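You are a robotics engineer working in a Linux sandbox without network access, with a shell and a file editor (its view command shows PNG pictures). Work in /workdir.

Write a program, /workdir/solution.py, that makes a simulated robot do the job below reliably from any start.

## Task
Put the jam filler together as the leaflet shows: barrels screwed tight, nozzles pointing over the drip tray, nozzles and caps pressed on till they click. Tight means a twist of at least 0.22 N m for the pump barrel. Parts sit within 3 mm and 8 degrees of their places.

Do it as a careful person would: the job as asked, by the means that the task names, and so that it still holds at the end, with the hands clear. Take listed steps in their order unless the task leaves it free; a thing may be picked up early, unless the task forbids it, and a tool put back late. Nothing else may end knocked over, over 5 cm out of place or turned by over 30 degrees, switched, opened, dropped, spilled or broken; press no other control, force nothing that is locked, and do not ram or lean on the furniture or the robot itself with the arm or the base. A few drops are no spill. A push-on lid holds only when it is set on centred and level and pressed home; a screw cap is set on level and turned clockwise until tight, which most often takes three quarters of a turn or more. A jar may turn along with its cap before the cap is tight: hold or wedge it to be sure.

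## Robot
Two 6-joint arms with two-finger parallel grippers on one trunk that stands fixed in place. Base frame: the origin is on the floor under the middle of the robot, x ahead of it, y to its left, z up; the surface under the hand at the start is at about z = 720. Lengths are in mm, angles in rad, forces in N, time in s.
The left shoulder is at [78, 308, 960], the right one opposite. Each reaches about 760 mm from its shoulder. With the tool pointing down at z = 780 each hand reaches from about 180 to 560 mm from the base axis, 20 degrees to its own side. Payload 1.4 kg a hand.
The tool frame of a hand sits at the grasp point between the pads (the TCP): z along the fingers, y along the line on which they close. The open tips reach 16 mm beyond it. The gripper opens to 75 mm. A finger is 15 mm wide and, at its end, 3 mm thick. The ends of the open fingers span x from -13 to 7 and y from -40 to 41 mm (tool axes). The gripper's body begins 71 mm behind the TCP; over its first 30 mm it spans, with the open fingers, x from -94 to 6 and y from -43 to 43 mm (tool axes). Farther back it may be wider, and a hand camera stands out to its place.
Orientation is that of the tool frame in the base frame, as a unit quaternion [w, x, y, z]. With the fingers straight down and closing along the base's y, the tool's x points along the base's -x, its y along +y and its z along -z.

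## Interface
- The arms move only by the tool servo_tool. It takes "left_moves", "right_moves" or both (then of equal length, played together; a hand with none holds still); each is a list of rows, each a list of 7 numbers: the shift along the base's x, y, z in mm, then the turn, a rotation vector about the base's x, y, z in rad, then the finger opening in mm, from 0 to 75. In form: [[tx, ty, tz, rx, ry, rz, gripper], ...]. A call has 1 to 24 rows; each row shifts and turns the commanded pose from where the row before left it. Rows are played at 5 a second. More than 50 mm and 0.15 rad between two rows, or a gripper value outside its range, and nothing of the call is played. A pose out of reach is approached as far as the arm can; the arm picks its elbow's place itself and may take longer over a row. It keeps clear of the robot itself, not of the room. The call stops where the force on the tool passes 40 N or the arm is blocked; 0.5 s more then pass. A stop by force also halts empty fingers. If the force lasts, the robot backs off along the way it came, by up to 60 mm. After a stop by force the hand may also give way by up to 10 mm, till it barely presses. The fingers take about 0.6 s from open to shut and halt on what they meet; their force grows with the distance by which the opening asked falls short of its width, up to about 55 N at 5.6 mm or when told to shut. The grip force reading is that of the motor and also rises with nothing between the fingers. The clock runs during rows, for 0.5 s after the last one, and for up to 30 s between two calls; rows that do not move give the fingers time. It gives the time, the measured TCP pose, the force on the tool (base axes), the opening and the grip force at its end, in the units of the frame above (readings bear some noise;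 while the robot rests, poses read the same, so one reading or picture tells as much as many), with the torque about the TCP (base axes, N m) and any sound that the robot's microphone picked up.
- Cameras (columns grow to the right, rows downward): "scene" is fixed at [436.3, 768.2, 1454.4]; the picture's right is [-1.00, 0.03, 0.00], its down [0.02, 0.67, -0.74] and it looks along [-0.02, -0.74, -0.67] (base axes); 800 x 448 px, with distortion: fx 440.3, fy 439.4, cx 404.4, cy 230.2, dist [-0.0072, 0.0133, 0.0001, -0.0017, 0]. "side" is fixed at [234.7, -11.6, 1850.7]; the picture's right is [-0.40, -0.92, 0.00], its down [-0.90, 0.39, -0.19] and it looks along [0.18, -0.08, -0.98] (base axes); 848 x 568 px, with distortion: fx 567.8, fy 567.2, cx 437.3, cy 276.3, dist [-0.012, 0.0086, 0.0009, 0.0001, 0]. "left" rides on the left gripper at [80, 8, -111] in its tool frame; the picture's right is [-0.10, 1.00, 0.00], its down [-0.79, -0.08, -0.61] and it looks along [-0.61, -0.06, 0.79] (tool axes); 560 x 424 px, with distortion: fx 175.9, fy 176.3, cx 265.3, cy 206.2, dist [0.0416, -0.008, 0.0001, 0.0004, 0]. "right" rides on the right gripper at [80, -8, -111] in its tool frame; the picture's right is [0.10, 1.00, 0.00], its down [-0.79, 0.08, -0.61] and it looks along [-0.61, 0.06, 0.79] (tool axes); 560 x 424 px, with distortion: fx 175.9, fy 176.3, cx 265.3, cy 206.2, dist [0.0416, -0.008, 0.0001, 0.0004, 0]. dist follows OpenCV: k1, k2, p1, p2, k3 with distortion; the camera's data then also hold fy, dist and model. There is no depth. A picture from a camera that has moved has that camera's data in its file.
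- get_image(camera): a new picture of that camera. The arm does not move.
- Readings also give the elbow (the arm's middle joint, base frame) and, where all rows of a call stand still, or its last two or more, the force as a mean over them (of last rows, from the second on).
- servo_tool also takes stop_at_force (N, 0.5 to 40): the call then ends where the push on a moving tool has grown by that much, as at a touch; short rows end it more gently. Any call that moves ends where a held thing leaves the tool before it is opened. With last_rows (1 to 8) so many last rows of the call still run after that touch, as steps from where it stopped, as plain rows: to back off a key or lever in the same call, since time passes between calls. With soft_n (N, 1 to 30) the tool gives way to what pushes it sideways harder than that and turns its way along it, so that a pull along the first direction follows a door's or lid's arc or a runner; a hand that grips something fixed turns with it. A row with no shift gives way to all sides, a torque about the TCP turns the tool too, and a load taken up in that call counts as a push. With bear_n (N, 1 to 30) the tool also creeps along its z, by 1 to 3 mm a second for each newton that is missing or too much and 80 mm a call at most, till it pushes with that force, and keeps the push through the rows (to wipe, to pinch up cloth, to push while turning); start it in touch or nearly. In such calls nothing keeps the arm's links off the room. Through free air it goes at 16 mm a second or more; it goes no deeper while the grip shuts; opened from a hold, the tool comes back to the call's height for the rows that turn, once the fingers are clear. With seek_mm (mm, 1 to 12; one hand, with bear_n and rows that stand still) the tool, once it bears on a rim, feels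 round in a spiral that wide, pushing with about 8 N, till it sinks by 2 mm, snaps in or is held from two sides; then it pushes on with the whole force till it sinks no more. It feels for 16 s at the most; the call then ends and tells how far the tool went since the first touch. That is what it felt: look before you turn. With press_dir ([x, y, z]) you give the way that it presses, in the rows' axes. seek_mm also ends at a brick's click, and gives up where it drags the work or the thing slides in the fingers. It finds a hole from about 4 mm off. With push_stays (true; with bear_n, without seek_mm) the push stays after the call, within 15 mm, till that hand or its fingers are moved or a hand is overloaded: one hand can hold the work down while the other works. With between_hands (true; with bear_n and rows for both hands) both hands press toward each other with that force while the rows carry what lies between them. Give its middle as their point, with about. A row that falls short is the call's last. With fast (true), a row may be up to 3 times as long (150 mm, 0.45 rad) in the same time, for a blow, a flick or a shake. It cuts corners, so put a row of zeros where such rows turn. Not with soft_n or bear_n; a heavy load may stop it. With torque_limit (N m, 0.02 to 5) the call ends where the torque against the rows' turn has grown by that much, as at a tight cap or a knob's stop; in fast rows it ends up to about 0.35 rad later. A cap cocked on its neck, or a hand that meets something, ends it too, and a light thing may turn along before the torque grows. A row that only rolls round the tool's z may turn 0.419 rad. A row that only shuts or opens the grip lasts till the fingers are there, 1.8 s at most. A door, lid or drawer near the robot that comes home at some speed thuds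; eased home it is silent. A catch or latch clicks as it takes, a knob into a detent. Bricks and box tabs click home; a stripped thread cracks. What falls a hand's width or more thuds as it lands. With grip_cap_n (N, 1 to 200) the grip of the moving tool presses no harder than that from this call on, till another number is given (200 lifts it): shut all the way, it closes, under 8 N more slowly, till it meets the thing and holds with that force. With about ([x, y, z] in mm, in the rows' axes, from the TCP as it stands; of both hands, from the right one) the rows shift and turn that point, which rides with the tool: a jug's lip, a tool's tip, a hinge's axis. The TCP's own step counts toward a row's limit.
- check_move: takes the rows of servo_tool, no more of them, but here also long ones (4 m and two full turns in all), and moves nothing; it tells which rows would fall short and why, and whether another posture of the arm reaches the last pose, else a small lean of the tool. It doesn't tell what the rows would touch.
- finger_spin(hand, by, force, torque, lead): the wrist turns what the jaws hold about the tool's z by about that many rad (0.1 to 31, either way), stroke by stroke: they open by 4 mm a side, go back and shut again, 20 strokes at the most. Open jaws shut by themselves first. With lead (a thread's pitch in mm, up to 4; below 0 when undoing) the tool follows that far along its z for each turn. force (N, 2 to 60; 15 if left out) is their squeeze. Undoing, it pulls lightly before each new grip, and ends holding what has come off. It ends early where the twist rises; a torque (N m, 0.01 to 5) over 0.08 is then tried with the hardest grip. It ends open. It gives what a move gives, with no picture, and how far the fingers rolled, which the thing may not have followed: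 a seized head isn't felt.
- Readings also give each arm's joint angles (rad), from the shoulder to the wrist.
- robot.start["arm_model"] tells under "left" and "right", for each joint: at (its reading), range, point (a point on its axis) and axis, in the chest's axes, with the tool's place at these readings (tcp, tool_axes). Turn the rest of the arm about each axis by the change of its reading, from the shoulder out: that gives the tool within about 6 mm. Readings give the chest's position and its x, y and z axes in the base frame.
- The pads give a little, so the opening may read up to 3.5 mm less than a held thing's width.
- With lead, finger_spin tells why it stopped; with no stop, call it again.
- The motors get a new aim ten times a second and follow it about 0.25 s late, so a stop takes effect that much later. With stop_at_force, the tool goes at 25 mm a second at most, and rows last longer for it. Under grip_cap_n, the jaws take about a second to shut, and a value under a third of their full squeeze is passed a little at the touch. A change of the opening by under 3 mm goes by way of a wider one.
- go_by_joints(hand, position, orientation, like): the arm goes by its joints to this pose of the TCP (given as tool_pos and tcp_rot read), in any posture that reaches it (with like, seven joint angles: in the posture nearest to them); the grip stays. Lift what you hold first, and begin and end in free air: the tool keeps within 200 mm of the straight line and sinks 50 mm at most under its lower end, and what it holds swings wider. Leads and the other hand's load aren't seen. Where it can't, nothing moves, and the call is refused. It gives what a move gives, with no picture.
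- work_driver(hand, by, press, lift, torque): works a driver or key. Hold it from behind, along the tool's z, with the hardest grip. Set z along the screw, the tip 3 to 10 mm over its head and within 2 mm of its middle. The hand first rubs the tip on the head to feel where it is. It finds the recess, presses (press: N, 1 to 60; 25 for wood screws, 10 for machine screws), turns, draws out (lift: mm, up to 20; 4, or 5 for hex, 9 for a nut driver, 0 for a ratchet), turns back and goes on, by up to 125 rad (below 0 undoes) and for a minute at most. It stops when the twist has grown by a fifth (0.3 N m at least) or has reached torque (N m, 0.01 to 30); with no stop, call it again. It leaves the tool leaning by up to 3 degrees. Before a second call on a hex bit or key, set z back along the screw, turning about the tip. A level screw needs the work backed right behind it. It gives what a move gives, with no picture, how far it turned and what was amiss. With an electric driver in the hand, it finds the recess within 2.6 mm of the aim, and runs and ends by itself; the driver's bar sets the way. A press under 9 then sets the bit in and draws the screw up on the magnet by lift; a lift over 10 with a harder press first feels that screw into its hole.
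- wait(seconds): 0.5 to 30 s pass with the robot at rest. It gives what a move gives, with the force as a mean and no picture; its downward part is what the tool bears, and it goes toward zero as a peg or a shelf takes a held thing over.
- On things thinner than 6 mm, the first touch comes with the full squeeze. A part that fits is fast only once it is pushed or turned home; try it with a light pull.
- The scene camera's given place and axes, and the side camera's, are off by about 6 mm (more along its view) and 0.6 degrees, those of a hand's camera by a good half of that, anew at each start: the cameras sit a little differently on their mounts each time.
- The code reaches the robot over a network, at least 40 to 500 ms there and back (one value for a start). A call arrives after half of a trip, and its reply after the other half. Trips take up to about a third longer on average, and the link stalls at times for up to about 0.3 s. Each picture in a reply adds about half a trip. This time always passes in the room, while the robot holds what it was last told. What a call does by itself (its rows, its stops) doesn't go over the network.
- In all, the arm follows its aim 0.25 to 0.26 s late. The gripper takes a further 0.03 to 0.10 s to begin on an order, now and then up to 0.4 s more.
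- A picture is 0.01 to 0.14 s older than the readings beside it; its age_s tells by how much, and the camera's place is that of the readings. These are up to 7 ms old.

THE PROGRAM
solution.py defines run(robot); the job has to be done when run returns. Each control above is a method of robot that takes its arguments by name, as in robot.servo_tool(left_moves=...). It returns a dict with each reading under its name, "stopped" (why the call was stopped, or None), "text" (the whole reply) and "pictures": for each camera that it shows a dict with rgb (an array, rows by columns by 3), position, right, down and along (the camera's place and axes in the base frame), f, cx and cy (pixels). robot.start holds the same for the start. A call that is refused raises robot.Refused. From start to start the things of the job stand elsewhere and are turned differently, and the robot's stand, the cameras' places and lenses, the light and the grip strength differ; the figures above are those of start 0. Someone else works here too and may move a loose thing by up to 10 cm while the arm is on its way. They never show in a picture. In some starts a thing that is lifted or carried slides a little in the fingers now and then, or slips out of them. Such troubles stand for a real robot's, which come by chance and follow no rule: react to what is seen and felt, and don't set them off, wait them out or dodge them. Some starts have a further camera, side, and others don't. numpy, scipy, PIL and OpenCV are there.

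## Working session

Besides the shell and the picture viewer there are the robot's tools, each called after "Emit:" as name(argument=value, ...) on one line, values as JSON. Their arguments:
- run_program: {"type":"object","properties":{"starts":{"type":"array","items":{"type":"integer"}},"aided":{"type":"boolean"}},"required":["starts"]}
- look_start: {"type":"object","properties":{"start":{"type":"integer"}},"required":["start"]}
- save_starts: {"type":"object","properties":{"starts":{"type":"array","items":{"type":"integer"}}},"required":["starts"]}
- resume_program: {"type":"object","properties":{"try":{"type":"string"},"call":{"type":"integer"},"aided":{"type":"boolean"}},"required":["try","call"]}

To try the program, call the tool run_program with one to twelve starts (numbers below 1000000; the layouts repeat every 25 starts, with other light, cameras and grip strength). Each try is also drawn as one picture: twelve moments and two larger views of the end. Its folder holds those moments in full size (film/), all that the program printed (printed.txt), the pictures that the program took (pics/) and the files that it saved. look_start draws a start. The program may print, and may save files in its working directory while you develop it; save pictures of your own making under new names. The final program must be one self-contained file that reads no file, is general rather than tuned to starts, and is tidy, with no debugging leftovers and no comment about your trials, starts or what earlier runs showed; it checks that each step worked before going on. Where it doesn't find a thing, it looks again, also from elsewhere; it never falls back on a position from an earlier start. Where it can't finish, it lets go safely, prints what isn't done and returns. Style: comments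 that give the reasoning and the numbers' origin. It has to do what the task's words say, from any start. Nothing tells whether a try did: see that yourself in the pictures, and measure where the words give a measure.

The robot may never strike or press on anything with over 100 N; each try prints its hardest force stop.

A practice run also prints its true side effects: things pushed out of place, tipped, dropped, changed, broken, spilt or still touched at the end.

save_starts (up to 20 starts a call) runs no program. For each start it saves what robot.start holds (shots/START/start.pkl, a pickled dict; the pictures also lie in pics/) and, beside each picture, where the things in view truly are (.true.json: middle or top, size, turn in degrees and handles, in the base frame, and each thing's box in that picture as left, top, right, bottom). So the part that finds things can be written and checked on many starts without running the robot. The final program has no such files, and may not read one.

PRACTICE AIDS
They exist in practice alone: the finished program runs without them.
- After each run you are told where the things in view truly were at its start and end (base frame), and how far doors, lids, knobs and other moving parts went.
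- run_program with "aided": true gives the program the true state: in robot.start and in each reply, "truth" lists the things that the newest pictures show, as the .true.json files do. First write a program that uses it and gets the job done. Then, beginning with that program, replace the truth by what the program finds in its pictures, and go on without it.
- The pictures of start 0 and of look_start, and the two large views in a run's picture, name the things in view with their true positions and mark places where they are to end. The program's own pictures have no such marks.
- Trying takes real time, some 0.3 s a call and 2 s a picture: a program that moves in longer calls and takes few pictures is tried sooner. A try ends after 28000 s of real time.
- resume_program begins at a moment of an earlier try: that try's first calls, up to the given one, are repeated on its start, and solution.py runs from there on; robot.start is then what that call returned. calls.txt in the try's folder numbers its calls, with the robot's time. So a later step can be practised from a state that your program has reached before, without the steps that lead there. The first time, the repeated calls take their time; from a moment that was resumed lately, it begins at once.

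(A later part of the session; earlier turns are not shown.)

```bash
cd /workdir; cat src/m8_job.py | head -420
```

```text
from m7_sight import *  #DEV


# --------------------------------------------------------------------------
# The job
# --------------------------------------------------------------------------

# A step of the leaflet: the part, its place on the base, and the heights of its foot over the table
# when it sits, when it first meets what it goes into, and when it is let go.
Step = namedtuple("Step", "kind at seat entry free")
STEPS = ([Step("tray", (-89.0, 0.0), 11, 17, 12)]
         + [Step("nozzle", at, 46, 59, 46) for at in NOZZLE_SOCKETS]
         + [Step("valve", at, 44.5, 66, 57) for at in NECKS]     # lower down the fingers would wedge in the neck
         + [Step("ring", at, 44.5, 66, 46.5) for at in NECKS]
         + [Step("barrel", at, 61.5, 66, 61.5) for at in NECKS]  # so far on top of the thread
         + [Step("piston", at, 66.5, 122.5, 69) for at in NECKS]
         + [Step("bar", (0.0, 0.0), 141.3, 164.5, 142)]
         + [Step("cap", at, 149.5, 164.5, 149.5) for at in NECKS]
         + [Step("hopper", HOPPER_SOCKET, 44.5, 64, 46), Step("follower", HOPPER_SOCKET, 90.5, 162.5, 98),
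            Step("lid", HOPPER_SOCKET, 155.5, 162.5, 155.5)])
CLICKS = ("nozzle", "cap")
SCREWED_HOME, PITCH = 52.5, 3.0     # the height of a tight barrel's foot, and how far it sinks in a turn
ROD_TIP = (0.0, 0.0, 98.0)
DOWNWARD = [0, 0, -1]
FULL_GRIP = 200
ATTEMPTS = 8


class BadHold(Trouble):
    """The part should be put down and taken anew."""


class Job:
    def __init__(self, robot):
        self.arms = Arms(robot)
        self.world, self.sight = self.arms.world, Sight(self.arms)
        self.fitted = {}                # step: the part that sits there
        self.tried = {step: [] for step in STEPS}       # step: the plans made for it so far
        self.hand = self.grip = None    # the hand at work, and how it holds its part

    # ---- where things belong

    def seated(self, kind, at=None):
        return [part for step, part in self.fitted.items() if step.kind == kind and at in (None, step.at)]

    def place(self, step, height):
        """The part's pose in the base's frame with its foot at this height. Pistons and hopper have play,
        so what goes onto them is aimed at them as they stand."""
        if step.kind in ("bar", "cap"):
            tips = [apply(p.pose, ROD_TIP) for p in self.seated("piston", step.at if step.kind == "cap" else None)]
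            along = tips[0] - tips[-1]
            return shift(*np.mean(tips, 0)[:2], height) @ turn(2, np.arctan2(along[1], along[0]))
        if step.kind in ("follower", "lid"):
            hopper = self.seated("hopper")[0].pose
            return shift(*apply(hopper, (0, 0, height - hopper[2, 3]))[:2], height)
        return shift(*step.at, height) @ turn(2, np.pi / 2 if step.kind == "tray" else 0)

    def goal(self, step, height):
        return self.world.pose(self.sight.base) @ self.place(step, height)

    def on_base(self, part):
        return inv(self.world.pose(self.sight.base)) @ self.world.pose(part)

    def sits(self, step, part):
        """Whether the part is in its place: by the task's 3 mm and 8 degrees, and 1 mm for what the cameras miss."""
        pose, place = self.on_base(part), self.place(step, step.seat)
        skew = 0 if part.kind in ROUND else np.abs(wrap(yaw_of(place @ twins(part.kind)) - yaw_of(pose))).min()
        return norm((pose - place)[:3, 3]) < 4 and max(lean_of(pose), skew) < np.radians(8)

    def report(self, tag, step, part):  #DEV
        T = self.on_base(part); d = between(self.place(step, T[2, 3]), T); r = self.arms.reply; h = part.holder  #DEV
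        self.arms.robot.log(f"  {tag} t{r['time_s']:.0f} off{d[:2]} z{T[2, 3]:.1f} lean{np.degrees(T[:2, 2])}" + ("" if part.kind in ROUND else f" yaw{np.degrees(wrap(2 * d[5]) / 2):.1f}"), self.sight.tell(part), f"F{r[h + '_ft_force']} w{r[h + '_width']}" if h in HANDS else "", r.get("heard", ""), "|", self.arms.robot.true(part.kind, self.world.pose(part)))  #DEV

    # ---- taking up and putting down

    def take(self, part, plan):
        arms, world, hand, grip = self.arms, self.world, plan.hand, plan.grip

        def above(height):
            pose = world.pose(part)     # a finger has to go in by the hopper's mouth, however that lies
            return shift(height * (pose[:3, 2] if part.kind == "hopper" else UP)) @ pose @ plan.take @ grip.pose

        self.hand, self.grip = hand, grip
        arms.travel(hand, above(50), grip.opening)
        self.sight.check_table(*self.sight.confirm(hand, part))
        self.sight.check_table(*self.sight.look("scene"))
        arms.go(hand, above(30))
        trim = arms.home_in(hand, above(16), [FINGERTIPS], 3)
        self.sight.confirm(hand, part)
        arms.home_in(hand, above(0), [FINGERTIPS], 1.6, trim)
        arms.stay(hand, opening=0, grip_cap_n=FULL_GRIP)
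        # The pads give, so the opening reads up to 3.5 mm less than the part's width.
        if not max(grip.width - 4, 0.8) < world.width[hand] < grip.width + 3:
            arms.stay(hand, opening=grip.opening)
            raise Trouble(f"the {part.kind} wasn't gripped as meant")
        # The pads have centred the part and turned it parallel to themselves; the rest of its pose is as it was.
        meant, found = inv(grip.pose), inv(world.tool(hand)) @ world.pose(part) @ plan.take
        held, stand, gripped = apply(grip.pose, FINGERTIPS), (part.holder, part.pose), world.tool(hand)
        pivot = apply(found, held) * (1, 0, 1)
        pose = turn(1, between(meant, found)[4]) @ meant
        world.put(part, hand, shift(pivot - apply(pose, held)) @ pose, np.zeros(6))
        world.doubt(part, [1, 0.4, 1, 0.02, 0.03, 0.02], pivot)
        arms.rise(hand, 45)
        seen = self.sight.check_hold(hand, part)
        rack = stand[0]
        if rack: arms.robot.log("   out of rack", arms.force(hand), "%.2f/%.0f" % agreement(seen, world.family(rack)), between(meant, part.pose) * (1, 1, 1, 57, 57, 57))  #DEV
        # The rack stands loose. If it comes along, the hand bears some 5 N more and the picture doesn't match.
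        if rack and (arms.force(hand)[2] < -4.5 and agreement(seen, world.family(rack))[0] < 0.5
                     or doubtful(seen, world.family(rack), 0.3, 30)):
            arms.lower(hand, gripped)
            if world.tool(hand)[2, 3] < gripped[2, 3] + 5:      # else the part stands on the rim, so it was out
                arms.rest(hand)
                arms.stay(hand, opening=grip.opening)
                world.put(part, *stand, SEATED)
                world.doubt(rack, STANDING * (4, 4, 0, 0, 0, 2))
                raise Trouble(f"the {part.kind} doesn't come out of the rack")
            arms.rise(hand, 45)

    def way_to_hold(self, part, pose, rise):
        """Which twin of the part in hand is best set down at this pose, as it is held; None if none can be."""
        held = Grip(inv(part.pose), *self.grip[1:])
        cost, twin = Site(self.world, self.hand, part, pose, rise, [held], slack=4).best(0, held.release)
        return twin if np.isfinite(cost) else None

    def spot_for(self, part, wish):
        """Where to put the part in hand down: at the pose wished for; else upright; else on its side."""
        world = self.world
        attitudes = uprights(part.kind, yaw_of(world.pose(part))) + sideways(part.kind, 12)
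        for pose in wish + [p for attitude in attitudes for p in stops(world, part, self.hand, attitude, 12)]:
            twin = self.way_to_hold(part, shift(0, 0, 3) @ pose, 35)
            if twin is not None:
                return pose @ twin
        raise Trouble(f"there is no room to put the {part.kind} down")

    def put_down(self, part, *wish):
        """Put the part in hand on the table."""
        arms, world, hand, spot = self.arms, self.world, self.hand, self.spot_for(part, list(wish))

        def above(height):
            return shift(0, 0, height) @ spot @ inv(part.pose)

        arms.travel(hand, above(40))
        self.sight.check_hold(hand, part)
        trim = arms.home_in(hand, above(10), [part.pose[:3, 3]], 4)
        arms.lower(hand, above(-3), trim)
        arms.rest(hand)
        self.report("put down", STEPS[0], part)  #DEV
        arms.stay(hand, opening=self.grip.release)
        pose = world.pose(part)
        if lean_of(spot) < 1:
            world.put(part, None, on_table(*pose[:2, 3], yaw_of(pose)), STANDING * (2, 2, 1, 1, 1, 2))
        else:
            world.put(part, None, *settled(part.kind, pose))
        arms.rise(hand, 45)
        self.sight.confirm(hand, part)

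    # ---- setting in

    @staticmethod
    def passage(step):
        """The lowest height at which the arm has to be free with the part, and how far up from there."""
        return step.free + 2, max(step.entry + 20 - step.free, 35)

    def bring(self, step, part):
        """Carry the part over its place. Returns which of its twins is to be set in."""
        lowest, rise = self.passage(step)
        twin = self.way_to_hold(part, self.goal(step, lowest), rise)
        if twin is None:
            raise BadHold(f"the {part.kind} can't be set in as it is held")
        self.arms.travel(self.hand, self.goal(step, step.entry + 22) @ twin @ inv(part.pose))
        self.sight.check_filler(self.sight.check_hold(self.hand, part))
        self.report("brought", step, part)  #DEV
        return twin

    def line_up(self, step, part, aim):
        """Bring the part just over the rim. All fits have about a millimetre of play, so the aim has to be
        better than that. Returns the command's trim."""
        arms, hand = self.arms, self.hand
        ends = [(-60.0, 0, 0), (60.0, 0, 0)] if step.kind == "bar" else [(0.0, 0, 0)]
        arms.line(hand, aim(step.entry + 16), pace=8)
        arms.anchor(hand)
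        trim = arms.home_in(hand, aim(step.entry + 8), apply(part.pose, ends), 4)
        self.sight.check_filler(self.sight.check_hold(hand, part))
        trim = arms.home_in(hand, aim(step.entry + 4), apply(part.pose, ends), 1.5, trim)
        self.sight.check_hold(hand, part)
        self.report("by hand", step, part)  #DEV
        return arms.home_in(hand, aim(step.entry + 4), apply(part.pose, ends), 0.7, trim)

    def insert(self, step, part, twin):
        """Get the part past the rim and down. If it catches, feel round for the hole; failing that,
        back off and aim anew."""
        arms, world, hand, clicks = self.arms, self.world, self.hand, self.arms.clicks

        def aim(height):
            return self.goal(step, height) @ twin @ inv(part.pose)

        def foot():
            return self.on_base(part)[2, 3]

        def caught():
            # A rim that holds the part up bends the arm, which reads as 2 mm of way, or as 5 for the hopper.
            return foot() > step.entry - 3.5 or (step.kind not in CLICKS and foot() > step.free + 8
                                                 and arms.force(hand)[2] > BORNE)

        for attempt in range(4):
            trim = self.line_up(step, part, aim)
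            self.report("aimed", step, part)  #DEV
            arms.lower(hand, aim(max(step.entry - 7, step.free - 2)), trim)
            self.report("pushed", step, part)  #DEV
            # Feeling round ends with a push, which drives the fingers that hold a valve into the neck,
            # and tips the hopper in them.
            if caught() and step.kind not in ("valve", "hopper"):
                arms.stay(hand, 3, bear_n=4, seek_mm=4, press_dir=DOWNWARD)
                trim = np.zeros(6)
                self.report("sought", step, part)  #DEV
            if not caught() and step.kind in CLICKS:
                for force in (14, 20, 28):
                    if arms.clicks == clicks:
                        arms.stay(hand, 8, bear_n=force, press_dir=DOWNWARD)
                        self.report(f"pressed {force}", step, part)  #DEV
            elif foot() < step.free - 4:
                arms.line(hand, shift(0, 0, step.free - foot()) @ world.tool(hand))
            elif not caught():
                arms.lower(hand, aim(step.free), trim)
                self.report("lowered", step, part)  #DEV
            # The hand is to rest where it is, or it would spring aside as it opens.
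            arms.rest(hand)
            self.sight.touched(part)
            if step.kind in CLICKS and arms.clicks > clicks:
                return
            self.sight.check_hold(hand, part)
            self.report("rested", step, part)  #DEV
            # What needs no click drops the last of the way by itself, so less will do after a failure.
            allowed = min(3 * (1 if step.kind in CLICKS else attempt + 1), 0.75 * (step.entry - step.free))
            # Once it is down, it is either in or a good 10 mm beside its place.
            if foot() < step.free + allowed and norm((self.on_base(part) - self.place(step, foot()))[:2, 3]) < 7:
                return
            for piston in self.seated("piston") if step.kind in ("bar", "cap") else ():
                world.doubt(piston, [0.5, 0.5, 0, 0.01, 0.01, 0])
        raise BadHold(f"the {part.kind} doesn't go in")

    def leave(self, step, part, twin):
        """Let the part go, and see that it sits."""
        arms, world, hand = self.arms, self.world, self.hand
        arms.stay(hand, opening=self.grip.release)
        world.put(part, self.sight.base, self.place(step, step.seat) @ twin, SEATED)
        part.fitted = True
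        self.sight.touched()
        try:
            for _ in range(2):
                arms.rise(hand, 40)
                view, seen = self.sight.look(hand)
                due, score = self.sight.evidence([view], part)
                self.report(f"left {due:.0f}/{score:.2f}", step, part)  #DEV
                matches = score > 0.33 or part.kind != "valve" and agreement(seen, [part])[0] > 0.6
                if due > 8 and matches and self.sits(step, part):
                    self.fitted[step] = part
                    return
            raise Trouble(f"the {part.kind} doesn't sit in its place")
        except Trouble:
            world.forget(part)
            raise

    def fetch(self, step):
        """Get a part for this step into a hand, held so that it can be set in; that may take up to three legs."""
        world = self.world
        lowest, rise = self.passage(step)
        for _ in range(4):
            loose = [t for t in self.sight.loose() if t.kind == step.kind]
            if not loose:
                raise Trouble(f"the {step.kind} isn't to be seen")
            plans = [(plan_for(world, t, self.goal(step, lowest), rise, self.tried[step]), t) for t in loose]
            plan, part = min(plans, key=lambda p: p[0].cost)
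            if not plan.hand:
                break
            self.arms.robot.log(f"### {STEPS.index(step)} {step.kind} {plan.hand} tilt {np.degrees(plan.grip.tilt):.0f} cost {plan.cost:.1f} at", world.pose(part)[:3, 3], f"lean {np.degrees(lean_of(world.pose(part))):.0f}", "" if plan.stop is None else f"STOP {plan.stop[:3, 3]} lean {np.degrees(lean_of(plan.stop)):.0f}")  #DEV
            self.tried[step].append(plan)
            self.take(part, plan)
            if plan.stop is None:
                return part
            self.put_down(part, plan.stop)
        raise Trouble(f"there is no way to get the {step.kind} to its place")

    def fit_part(self, step):
        part = self.held() or self.fetch(step)
        twin = self.bring(step, part)
        self.insert(step, part, twin)
        self.leave(step, part, twin)

    def held(self):
        return self.hand and self.world.load(self.hand)

    # ---- screwing

    def tighten(self, step):
        """Turn the barrel down, stroke by stroke. The arms reach it only leaning, so the whole hand swings
        round its axis. It is tight when it is down and two strokes running end early: one by the twist,
        the other by that too or by the pads slipping off."""
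        arms, world, part = self.arms, self.world, self.fitted[step]
        plans = [(stroke_plan(world, hand, part, self.goal(step, SCREWED_HOME)), hand) for hand in HANDS]
        (_, grip, first, last), hand = max(plans, key=lambda p: p[0][0] + 0.3 * (p[1] == self.hand))
        if grip is None:
            raise Trouble("there is no room to turn the barrel")
        self.arms.robot.log(f"### screw {hand} tilt {np.degrees(grip.tilt):.0f} from {np.degrees(first):.0f} to {np.degrees(last):.0f}")  #DEV

        def at(heading):
            # 2 mm deeper in the pads than for carrying, lest its corners wedge it out at their edge
            return self.goal(step, part.pose[2, 3]) @ turn(2, heading) @ shift(2, 0, 0) @ grip.pose

        def heading():
            return yaw_of(inv(self.goal(step, 0)) @ world.tool(hand) @ inv(grip.pose))

        def swing(to, sink=0.0, **options):
            angles = np.linspace(heading(), to, int(abs(to - heading()) / 0.12) + 2)[1:]
            return arms.play(hand, [arms.aim_for(hand, shift(0, 0, -sink) @ at(a)) for a in angles], **options)

        def stroke(start, end):
            arms.line(hand, at(heading()))
            if swing(start):
                raise Trouble("the hand met something beside the barrel")
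            arms.anchor(hand)
            self.sight.touched()
            self.sight.check_filler(self.sight.look(hand)[1])
            arms.go(hand, at(start))
            # The pads slip at about 0.4 N m under 22 N, which spares the thread and doesn't turn the base along.
            arms.stay(hand, 3, opening=0, grip_cap_n=22)
            if world.width[hand] < grip.width / 2:
                world.forget(self.fitted.pop(step))
                raise Trouble("the barrel isn't where it was")
            if not grip.width - 4 < world.width[hand] < grip.width + 3:
                raise Trouble("the barrel wasn't gripped as meant")
            # Till the thread has taken, the hand presses down lightly; it would else drift up and lift the barrel off.
            sink = (at(start) - world.tool(hand))[2, 3] + 4 if part.pose[2, 3] > SCREWED_HOME + 5 else 0
            stopped = swing(end, sink, torque_limit=0.26)
            self.report(f"stroke {np.degrees(start - heading()):.0f} M{arms.reply[hand + '_torque'][2]} {(stopped or '')[30:70]}", step, part)  #DEV
            sunk = min(PITCH * (start - heading()) / (2 * np.pi), max(part.pose[2, 3] - SCREWED_HOME, 0))
            part.pose = shift(0, 0, -sunk) @ part.pose
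            world.doubt(part, [0, 0, 0.6, 0, 0, 0])
            arms.stay(hand, opening=grip.opening)
            return stopped

        self.hand, self.grip = hand, grip
        # Over the barrel the tool leans a little more, since the readings are far off with the arm at full stretch.
        leaning = shift(FINGERTIPS) @ turn(1, -0.25) @ shift(-FINGERTIPS)
        arms.travel(hand, shift(0, 0, 45) @ at((first + last) / 2) @ leaning, grip.opening)
        self.sight.check_filler(self.sight.look(hand)[1])
        arms.go(hand, at((first + last) / 2), pace=10)
        stops = []
        for _ in range(int(30 / (first - last)) + 4):       # the thread has three turns; allow for half as much again
            stopped = stroke(first, last)
            stops = stops + [stopped] if stopped else []
            if len(stops) < 2 or not any("torque" in stop for stop in stops):
                continue
            if part.pose[2, 3] < SCREWED_HOME + 4:
                arms.rise(hand, 45)
                self.sight.look(hand)
                self.report("tight", step, part)  #DEV
                return
            stroke(last, first)     # it binds too early, so it has caught askew: turn it back
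            stops = []
        raise Trouble("the barrel doesn't get tight")

    # ---- the whole

    def get_clear(self):
        """Take the hand up from whatever it was doing. A part that doesn't come along is let go."""
        arms, world, hand, part = self.arms, self.world, self.hand, self.held()
        arms.rest(hand)
        if part:
            goal = world.pose_at(hand, within_reach(world, hand, shift(0, 0, 60) @ world.tool(hand), 0.02))
            if not arms.line(hand, goal, stop_at_force=TOUCH):
                return
            world.forget(part)
        if not arms.opening[hand]:
            arms.stay(hand, opening=min(world.width[hand] + 9, 75))
        arms.rise(hand, 45)

    def recover(self, step, trouble):
        """Get the hand clear, and see how things stand now. A part that has slipped may have dropped home."""
        near = self.world.tool(self.hand)[:3, 3] if self.hand else None
        if self.hand:
            self.get_clear()
        if isinstance(trouble, BadHold) and self.held() and step.kind != "nozzle":      # a nozzle can't stand
            if step.kind == "cap" and "cap" in self.world.lost:     # its ends look alike, so it may be upside down
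                self.held().pose = self.held().pose @ shift(0, 0, 21.5) @ turn(0, np.pi)
            self.put_down(self.held())
        if self.held():
            self.sight.glance(self.hand, near)
            return
        vacant = [s for s in STEPS if s.kind == step.kind and s not in self.fitted and self.sight.base]
        self.sight.survey(near, [(s.kind, self.sight.base, self.place(s, s.seat)) for s in vacant])
        for other in vacant:
            for part in self.sight.loose():
                if part.kind == other.kind and self.sits(other, part):
                    self.world.hand_over(part, self.sight.base)
                    self.fitted[other], part.fitted = part, True

    def carry_out(self, step):
        """Do a step, with a new look round after each failure. Returns whether it is done."""
        trouble = None
        for _ in range(ATTEMPTS):
            try:
                if trouble or not self.sight.base:
                    self.recover(step, trouble)
                if not self.sight.base:
                    raise Trouble("the filler's base isn't to be seen")
                if step not in self.fitted:
                    self.fit_part(step)
                if step.kind == "barrel":
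                    self.tighten(step)
                return True
            except Trouble as error:
                self.arms.robot.trouble(error, step.kind)  #DEV
                print(f"{step.kind}: {error}")
                trouble = error
        return False

    def withdraw(self):
        """Put down what is still held, and take both hands clear."""
        if self.hand:
```

```bash
cd /workdir; tail -18 src/m8_job.py; cat src/m5_plan.py
```

```text
        """Put down what is still held, and take both hands clear."""
        if self.hand:
            with suppress(Trouble):
                self.get_clear()
            with suppress(Trouble):
                if self.held():
                    self.put_down(self.held())
        for hand in HANDS:
            with suppress(Trouble):
                self.arms.park(hand)

    def run(self):
        for i, step in enumerate(STEPS):
            self.arms.robot.checkpoint(self, f"{i}")  #DEV
            if not self.carry_out(step):
                print("Not done:", ", ".join(s.kind for s in STEPS[i:]))
                break
        self.withdraw()
from m4_find import *  #DEV
from collections import namedtuple
from functools import lru_cache


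# --------------------------------------------------------------------------
# Planning: what is in the way, how to hold a part, which way to go
# --------------------------------------------------------------------------

DEAR = 14.0                         # a plan that costs more is worth comparing with one that takes two legs
TRUNK = Thing("trunk", np.eye(4))
FINGERTIPS = np.array([0.0, 0.0, 10.0])         # the middle of the pads' ends, in the tool's frame


def other_hand(hand):
    return HANDS[hand == "left"]


# Where an arm may wait (x, y, heading): drawn in, clear of the other arm's work and of the walls.
PARKING = {"left": ((240, 400, 0), (330, 480, 0.3), (120, 520, 1.2)), "right": ((240, -330, 0),)}
Parking = namedtuple("Parking", "pose links")


def parking(world, hand, eye):
    """The place where the waiting arm hides least of the table from this eye."""
    table = grid(np.arange(340, 700, 20), np.arange(-260, 400, 20), TABLE + 20).reshape(-1, 3)
    places = []
    for x, y, heading in PARKING[hand]:
        frames = chain(hand, inverse(hand, shift(x, y, 980) @ tool(heading, 0.15))[0])
        links = (("upper arm", 1), ("forearm", 2), ("wrist", 3), ("palm", -1))
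        places.append(Parking(frames[-1], [Thing(kind, frames[i]) for kind, i in links]))
    return min(places, key=lambda place: world.hidden(eye, table, place.links).sum())


@lru_cache
def finger_balls(opening):
    """Balls (x, y, z, radius) over both fingers. The radii are margins, which grow away from the tips."""
    zs, backs, thicks = np.array(FINGER[::-1], float).T
    balls = []
    for z in np.linspace(16, -58, 11):
        back, thick = np.interp(z, zs, backs), np.interp(z, zs, thicks)
        for i, x in enumerate(np.linspace(7, back, int((7 - back) / 12) + 2)):
            for y in (0, thick) if i == 0 or x == back else (thick,):
                balls += [(x, sign * (opening / 2 + y), z, 1.5 + (16 - z) / 20) for sign in (-1, 1)]
    return np.array(balls)


def body_balls(hand):
    """Balls over the gripper's body, its motor, the camera's stalk and, last, the camera."""
    return np.array([(x, y, -86, 21) for x in np.linspace(-79, -9, 5) for y in np.linspace(-30, 30, 4)]
                    + [(-44, 0, z, 40) for z in (-115, -145, -175)]
                    + [(x, 0, -120, 17) for x in (0, 18, 36, 54, 72)] + [(92, 8 * SIDE[hand], -116, 25)], float)


def clearance(world, hand, poses, q, opening, part=None, carried=False):
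    """How far the arm keeps from everything in these tool poses. The fingers may graze the table, and touch
    the part. The other arm is parked meanwhile, and the robot won't come within some 30 mm of it."""
    things = [t for t in world.things if t is not part and t.holder not in HANDS] + [TRUNK]
    rough = [t for t in things if t.kind == "room"]     # drawn so generously that a part may stand inside it
    frames = chain(hand, q)
    fingers, body = finger_balls(round(opening)), body_balls(hand)
    links = np.concatenate([apply(frames[2], [(x, 0, 55.0) for x in (0, 80, 160)]),
                            apply(frames[3], [(0, 0, 0), (0, 0, -WRIST), (60, 0, -WRIST)])], 1)
    bulk = np.concatenate([apply(poses, body[:, :3]), links], 1), np.r_[body[:, 3], [60.0] * 3, [50.0] * 3]
    tips = apply(poses, fingers[:, :3]), fingers[:, 3]
    found = [gaps(world, *bulk, things), (bulk[0][..., 2] - bulk[1]).min(1) - TABLE,
             gaps(world, bulk[0], bulk[1] + 30, world.parking[other_hand(hand)].links),
             gaps(world, *tips, [t for t in things if t not in rough]), np.maximum(5 + gaps(world, *tips, rough), 1),
             np.where((tips[0][..., 2] - tips[1]).min(1) > TABLE - 3.5, AMPLE, -AMPLE)]
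    camera = apply(poses, body[-1:, :3])
    for link, frame in (("upper arm", frames[1]), ("forearm", frames[2])):
        found.append(SHAPES[link].distance(apply(inv(frame), camera)[:, 0]) - body[-1, 3])
    if carried:
        corners = apply(poses, apply(part.pose, part.shape.corners))
        found += [gaps(world, corners, np.full(corners.shape[1], 4.0), things), corners[..., 2].min(1) - TABLE]
    return np.min(found, 0)


# A way to hold a part: the tool's pose in the part's frame, the width between the pads,
# and the openings to come with and to leave with.
Grip = namedtuple("Grip", "pose width opening release tilt")

# Where each kind is held: x, y, heading, the height of the fingertips above its foot, and the width there.
# The hopper is wider than the jaws and the tray lies close by the block, so these are pinched by a wall.
HOLDS = {
    "tray": [(53.7, 0, h, 9, 2.5) for h in (-np.pi / 2, np.pi / 2)] + [(0, y, 0, 9, 2.5) for y in (-23.7, 23.7)],
    "nozzle": [(0, 0, h, 19.5, 20.4) for h in np.radians(np.arange(-45, 46, 7.5))],
    "valve": [(0, 0, 0, 12.3, 13.2)],
    "ring": [(0, 0, 0, 0.8, 45.6)],
    "barrel": [(0, 0, 0, 42, 41.5)],
    "piston": [(0, 0, 0, 58, 14)],
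    "bar": [(0, 0, 0, 10, 20.4), (0, 0, np.pi / 2, 11.5, 62)],
    "cap": [(0, 0, 0, 6, 22.6)],
    "hopper": [(0, y, 0, 101, 4) for y in (-43, 43)],
    "follower": [(0, 0, 0, 44, 16.8)],
    "lid": [(0, 0, 0, 15, 18.6)],
}
# Further holds for a part that lies: a nozzle with one finger over its spout or by its stem, a valve by its disc.
ODD_HOLDS = {"nozzle": [(0, 0, h, 28.5, 20.4) for h in np.radians([-90, -75, 75, 90])]
             + [(0, 0, h, -3, 10) for h in np.radians([-90, 90])],
             "valve": [(0, 0, 0, -1, 22.6)]}


@lru_cache
def grips(kind, odd=False):
    """The arms reach the filler only with the tool leaning forward, so each hold comes in many tilts; with odd,
    in all in which the part is not in the gripper's way. The lowest corner of the fingertips, which lies 7 mm
    beside and 6 mm beyond the pads' middle, stays at the hold's height."""
    out, usual = [], range(-10, 66, 5)
    for x, y, heading, height, width in HOLDS[kind] + ODD_HOLDS.get(kind, []) * odd:
        for tilt in np.radians([*usual, *range(70, 350, 10)] if odd else usual):
            pads = shift(x, y, height + max(7 * abs(np.sin(tilt)) + 6 * np.cos(tilt), 6))
            pose = pads @ turn(2, heading) @ tool(0, tilt) @ shift(-FINGERTIPS)
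            gripper = np.vstack([finger_balls(round(width)), body_balls("left")])[:, :3]
            if not odd or SHAPES[kind].distance(apply(pose, gripper)).min() > -1.5:
                out.append(Grip(pose, width, min(width + 19, 75), width + 9, tilt))
    if odd and kind == "cap":       # and by its ends
        out += [Grip(shift(0, 0, 10.7) @ turn(0, side) @ shift(-FINGERTIPS), 21.5, 40, 30, side) for side in (-1.571, 1.571)]
    return out


def twins(kind):
    """The turns about its axis that leave a part as it was."""
    return turn(2, np.linspace(0, 2 * np.pi, 48 if kind in ROUND else 1 if kind == "nozzle" else 2, endpoint=False))


class Site:
    """A pose of a part with the way straight up from it, and what it costs a hand to hold the part there:
    for each grip and each of the part's twins, more near the joints' limits, and inf within spare of them.
    A part is never held quite as planned, so once it is in the hand, the margins are let off by slack (mm)."""

    def __init__(self, world, hand, part, pose, rise, ways, slack=0.0, spare=0.02):
        self.world, self.hand, self.part, self.ways, self.slack = world, hand, part, ways, slack
        self.middle, self.known = apply(pose, part.shape.ball[0]), {}
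        self.poses = (shift(0, 0, np.linspace(0, rise, 3))[:, None, None] @ pose @ twins(part.kind)
                      @ np.array([g.pose for g in ways])[:, None])
        body, heights = body_balls(hand), self.poses[0, :, :, 2]
        able = (heights[..., :3] @ body[:, :3].T + heights[..., 3:] - body[:, 3]).min(-1) > TABLE - slack
        self.q, self.costs = np.zeros((3, *able.shape, 6)), np.full(able.shape, np.inf)
        if able.any():
            self.q[:, able], room = world.joints_for(hand, self.poses[:, able])
            room, q = room.min(0), self.q[0, able]
            room = np.minimum(room, room * np.sin(q[:, 4]))     # with the wrist far aside, the joints turn more than the tool
            self.costs[able] = np.where(room > spare - slack / 100, 3 * np.clip(1 - room / 0.3, 0, None) ** 2
                                        + 0.15 * q[:, 5] ** 2 + 0.5 * (q[:, 4] - np.pi / 2) ** 2
                                        + 6 * np.clip(0.85 - q[:, 2], 0, None) ** 2, np.inf)

    def rate_view(self, blindness):
        """An upright tool sees and presses better than a leaning one. And add so much cost for the share of
        the way down on which the hand's camera can't see the part."""
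        able = np.isfinite(self.costs)
        eyes = apply(self.poses[:, able], body_balls(self.hand)[-1:, :3]).reshape(-1, 3)
        others = [t for t in self.world.things if t not in (self.part, self.part.holder) and t.kind != "room"]
        self.costs[able] += (lean_of(self.poses[0, able] @ DOWN) ** 2
                             + blindness * self.world.hidden(self.middle, eyes, others).reshape(3, -1).mean(0))
        return self

    def best(self, i, opening):
        """The cost of grip i with what is in the way counted in, and the twin that gives it."""
        costs, able = self.costs[i].copy(), np.isfinite(self.costs[i])
        if able.any() and (i, opening) not in self.known:
            gap = clearance(self.world, self.hand, self.poses[:, i, able].reshape(-1, 4, 4),
                            self.q[:, i, able].reshape(-1, 6), opening, self.part).reshape(3, -1).min(0)
            costs[able] += np.where(gap > -self.slack, 4 * np.clip(1 - gap / 9, 0, None) ** 2, np.inf)
            self.known[i, opening] = costs.min(), twins(self.part.kind)[costs.argmin()]
        return self.known.get((i, opening), (np.inf, None))


# A plan: which hand holds the part how, as which of its twins it is taken up, and where on the table
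# it is put down to be gripped anew (None: it goes straight to its place).
Plan = namedtuple("Plan", "cost hand grip take stop", defaults=(np.inf, None, None, None, None))


def best_leg(takes, gives, failed):
    """The cheapest way for one hand to get the part from its site among takes to that among gives.
    Setting down counts more than taking up, and what is like the plans that failed is shunned."""
    tries, best = [], Plan()
    for take, give in zip(takes, gives):
        for i, grip in enumerate(take.ways):
            own = sum(0.3 + 1.2 * (abs(p.grip.tilt - grip.tilt) < 0.05) for p in failed if p.hand == take.hand)
            tries.append((own + take.costs[i].min() + 1.5 * give.costs[i].min(), own, i, grip, take, give))
    for least, own, i, grip, take, give in sorted(tries, key=lambda t: t[0]):
        if least >= best.cost:
            break
        cost, twin = take.best(i, grip.opening)
        if cost < best.cost:
            cost += own + 1.5 * give.best(i, grip.release)[0]
        if cost < best.cost:
            best = Plan(cost, take.hand, grip, twin)
    return best


def uprights(kind, heading):
    """The attitudes in which a part can be let go so that it stands. A nozzle can't. A valve is too low
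    for the tool to turn it all the way up, but it tips only at 58 degrees, and so rights itself from 35."""
    leaning = [turn(2, a) @ turn(0, 0.6) for a in np.arange(12) * np.pi / 6]
    return [] if kind == "nozzle" else [turn(2, heading)] + leaning * (kind == "valve")


def stops(world, part, hand, attitude, count):
    """Poses in which the part, turned like that, could be put on the table, the handiest first."""
    pose, others = laid(part.kind, attitude), [t for t in world.things if t is not part and t.holder not in HANDS]
    edge = 330 if lean_of(attitude) > 0.2 else 300      # what lies may roll, and the table ends at 245
    places = grid(np.arange(edge, 520, 30), np.arange(-420, 500, 30), TABLE).reshape(-1, 3)
    reach = norm(apply(pose, part.shape.corners)[:, :2]).max() + 20
    room = gaps(world, places[:, None] + np.array([4, 15, 40])[:, None] * UP, np.full(3, reach), others)
    cost = norm(places[:, :2] - (380, 220 * SIDE[hand])) + 0.3 * norm(places - world.pose(part)[:3, 3]) - 6 * room
    kept = []
    for place in places[[i for i in np.argsort(cost) if room[i] > 0]]:
        if len(kept) < count and all(norm(place - other) > 50 for other in kept):
            kept.append(place)
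    return [shift(place) @ pose for place in kept]


def plan_for(world, part, goal, rise, failed, slack=0.0):
    """The plan for the part's next leg to the goal, which it enters from rise above. Where no grip suits both ends,
    it is first stood on a handy spot; where none suits that either, it is first laid there on its side."""
    fallen = bool(lean_of(world.pose(part)) > 0.2)
    ways = grips(part.kind, fallen or slack > 0)
    if fallen and slack:        # hard by the table or other things, the fingers may come less wide and less deep
        ways = ways + [g._replace(pose=g.pose @ shift(0, 0, -2.5), opening=g.release + 2) for g in ways]

    def sites(pose, rise=50, blindness=3, **margins):
        return [Site(world, hand, part, pose, rise, ways, **margins).rate_view(blindness) for hand in HANDS]

    @lru_cache
    def handy(lying):
        attitudes = sideways(part.kind, 12) if lying else uprights(part.kind, yaw_of(goal))
        return [(stop, sites(stop)) for hand in HANDS for attitude in attitudes
                for stop in stops(world, part, hand, attitude, 2 if lean_of(attitude) < 0.2 else 1)]

    def onward(takes, failed, may_lie):
        best = best_leg(takes, end, failed)
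        for lying in (False, True)[:1 + may_lie]:
            for stop, gives in handy(lying) if best.cost > DEAR - 3 * len(failed) * fallen else ():
                first = best_leg(takes, gives, failed)
                if first.cost + 4 < best.cost:
                    rest = 4 + (onward(gives, (), False).cost if lying else 0)
                    best = min(best, first._replace(cost=first.cost + rest, stop=stop), key=lambda p: p.cost)
        return best

    # A part taken as it lies may sit some 4 degrees otherwise in the fingers than was planned.
    end = sites(goal, rise, blindness=0, spare=0.08 if fallen and not slack else 0.02)
    plan = onward(sites(world.pose(part), slack=slack), failed, fallen)
    return plan if plan.hand or slack else plan_for(world, part, goal, rise, failed, 4.0)


def stroke_plan(world, hand, barrel, pose):
    """How this hand can best turn a barrel that has this pose: the merit, the grip, and the headings at which
    a stroke begins and ends. Long strokes are best, by an upright tool, and not at the arm's full stretch."""
    ways, best = grips("barrel"), (-np.inf, None, 0, 0)
    site = Site(world, hand, barrel, pose, 12, ways)
    headings = wrap(yaw_of(twins("barrel")))
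    order = np.argsort(headings)
    for i, grip in enumerate(ways):
        free = site.costs[i] < 2.4
        if free.any():
            free[free] = clearance(world, hand, site.poses[0, i, free], site.q[0, i, free], grip.opening, barrel) > 3
        for able, bonus in ((free, 0), (free & (site.q[:, i, :, 2].min(0) > 0.68), 1.2)):
            for run in np.split(order, np.flatnonzero(~able[order])):
                run = headings[run[able[run]]]
                if len(run) > 3:
                    middle, half = (run[0] + run[-1]) / 2, min((run[-1] - run[0]) / 2, 1.2)
                    merit = bonus + 2 * half - abs(grip.tilt)
                    best = max(best, (merit, grip, middle + half, middle - half), key=lambda b: b[0])
    return best


def within_reach(world, hand, pose, spare=0.15):
    """The joints for this pose, drawn back toward the shoulder as far as is needed, and kept off their ends."""
    back = (shoulder(hand) - pose[:3, 3]) * (1, 1, 0)
    q, room = world.joints_for(hand, shift(np.arange(0, 240, 4)[:, None] * back / norm(back)) @ pose)
    return q[np.argmax(np.minimum(room, spare) - 1e-4 * np.arange(len(room)))].clip(JOINT_LOW + 0.02, JOINT_HIGH - 0.02)


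def route(world, hand, goal, opening, part=None):
    """Joint angles at the corners of a way to the goal: up, across and down. It crosses above the tallest
    loose part, since one may have been moved, and higher where that clears the filler better."""
    ends = world.tool(hand), goal
    first, last = world.joints[hand], world.joints_for(hand, goal)[0].clip(JOINT_LOW + 0.005, JOINT_HIGH - 0.005)
    below = np.vstack([finger_balls(round(opening))[:, :3], body_balls(hand)[-1:, :3] + (18, 0, 18)]
                      + ([apply(part.pose, part.shape.corners)] if part else []))
    hang = max(p[2, 3] - apply(p, below)[:, 2].min() for p in ends)
    near = norm(ends[0][:2, 3] - goal[:2, 3]) < 40
    best = (-np.inf, None)
    for floor in ([0] if near else []) + [110, 140, 170, 200, 230, 260]:
        tops = [within_reach(world, hand, shift(0, 0, TABLE + floor + hang - p[2, 3]) @ p)
                if p[2, 3] < TABLE + floor + hang else q for p, q in zip(ends, (first, last))]
        corners = np.array([first, *tops, last])
        q = np.vstack([np.linspace(a, b, int(np.abs(b - a).max() / 0.035) + 2) for a, b in zip(corners, corners[1:])])
        poses = world.pose_at(hand, q)
        gap = clearance(world, hand, poses, q, opening, part, part is not None)
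        # The ends are as they are; away from them the arm is to keep more and more distance.
        away = np.minimum(*(norm(poses[:, :3, 3] - p[:3, 3]) / 4 + g for p, g in zip(ends, gap[[0, -1]])))
        merit = (gap - np.minimum(away, 20)).min()
        if merit > best[0] + 1:
            best = merit, corners
        if merit > -3:
            break
    return best[1]


def overhead(world, hand, pose, load):
    """The pose, raised as far as that keeps the arm clearer of everything and it still reaches."""
    rises = np.arange(0, 140, 20)
    q = np.array([within_reach(world, hand, shift(0, 0, rise) @ pose) for rise in rises])
    poses = world.pose_at(hand, q)
    gap = np.minimum(clearance(world, hand, poses, q, 75, load, load is not None), 20)
    return poses[np.argmax(gap - 0.1 * rises - 100 * (world.joints_for(hand, poses)[1] < 0))]


def close_ups(world, point):
    """Two ways (hand and tool pose) to see a point from some 200 mm. The camera sees best just short of the
    fingers, so the point is put 75 mm beyond the TCP; the farther out, the more the tool has to lean."""
    ways = []
    for hand in HANDS:
        away = point - shoulder(hand)
        for side in (-0.8, 0, 0.8):
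            pose = tool(np.arctan2(away[1], away[0]) + side, np.clip((norm(away[:2]) - 380) / 450, 0, 0.65))
            pose = overhead(world, hand, shift(point) @ pose @ shift(-15, 0, -75), world.load(hand))
            eye = (pose @ world.mount[hand])[:3, 3]
            ways.append((norm(eye - point) + 300 * world.hidden(eye, point[None] - 15 * UP, world.things)[0], hand, pose))
    return [way[1:] for way in sorted(ways, key=lambda w: w[0])[:2]]
```

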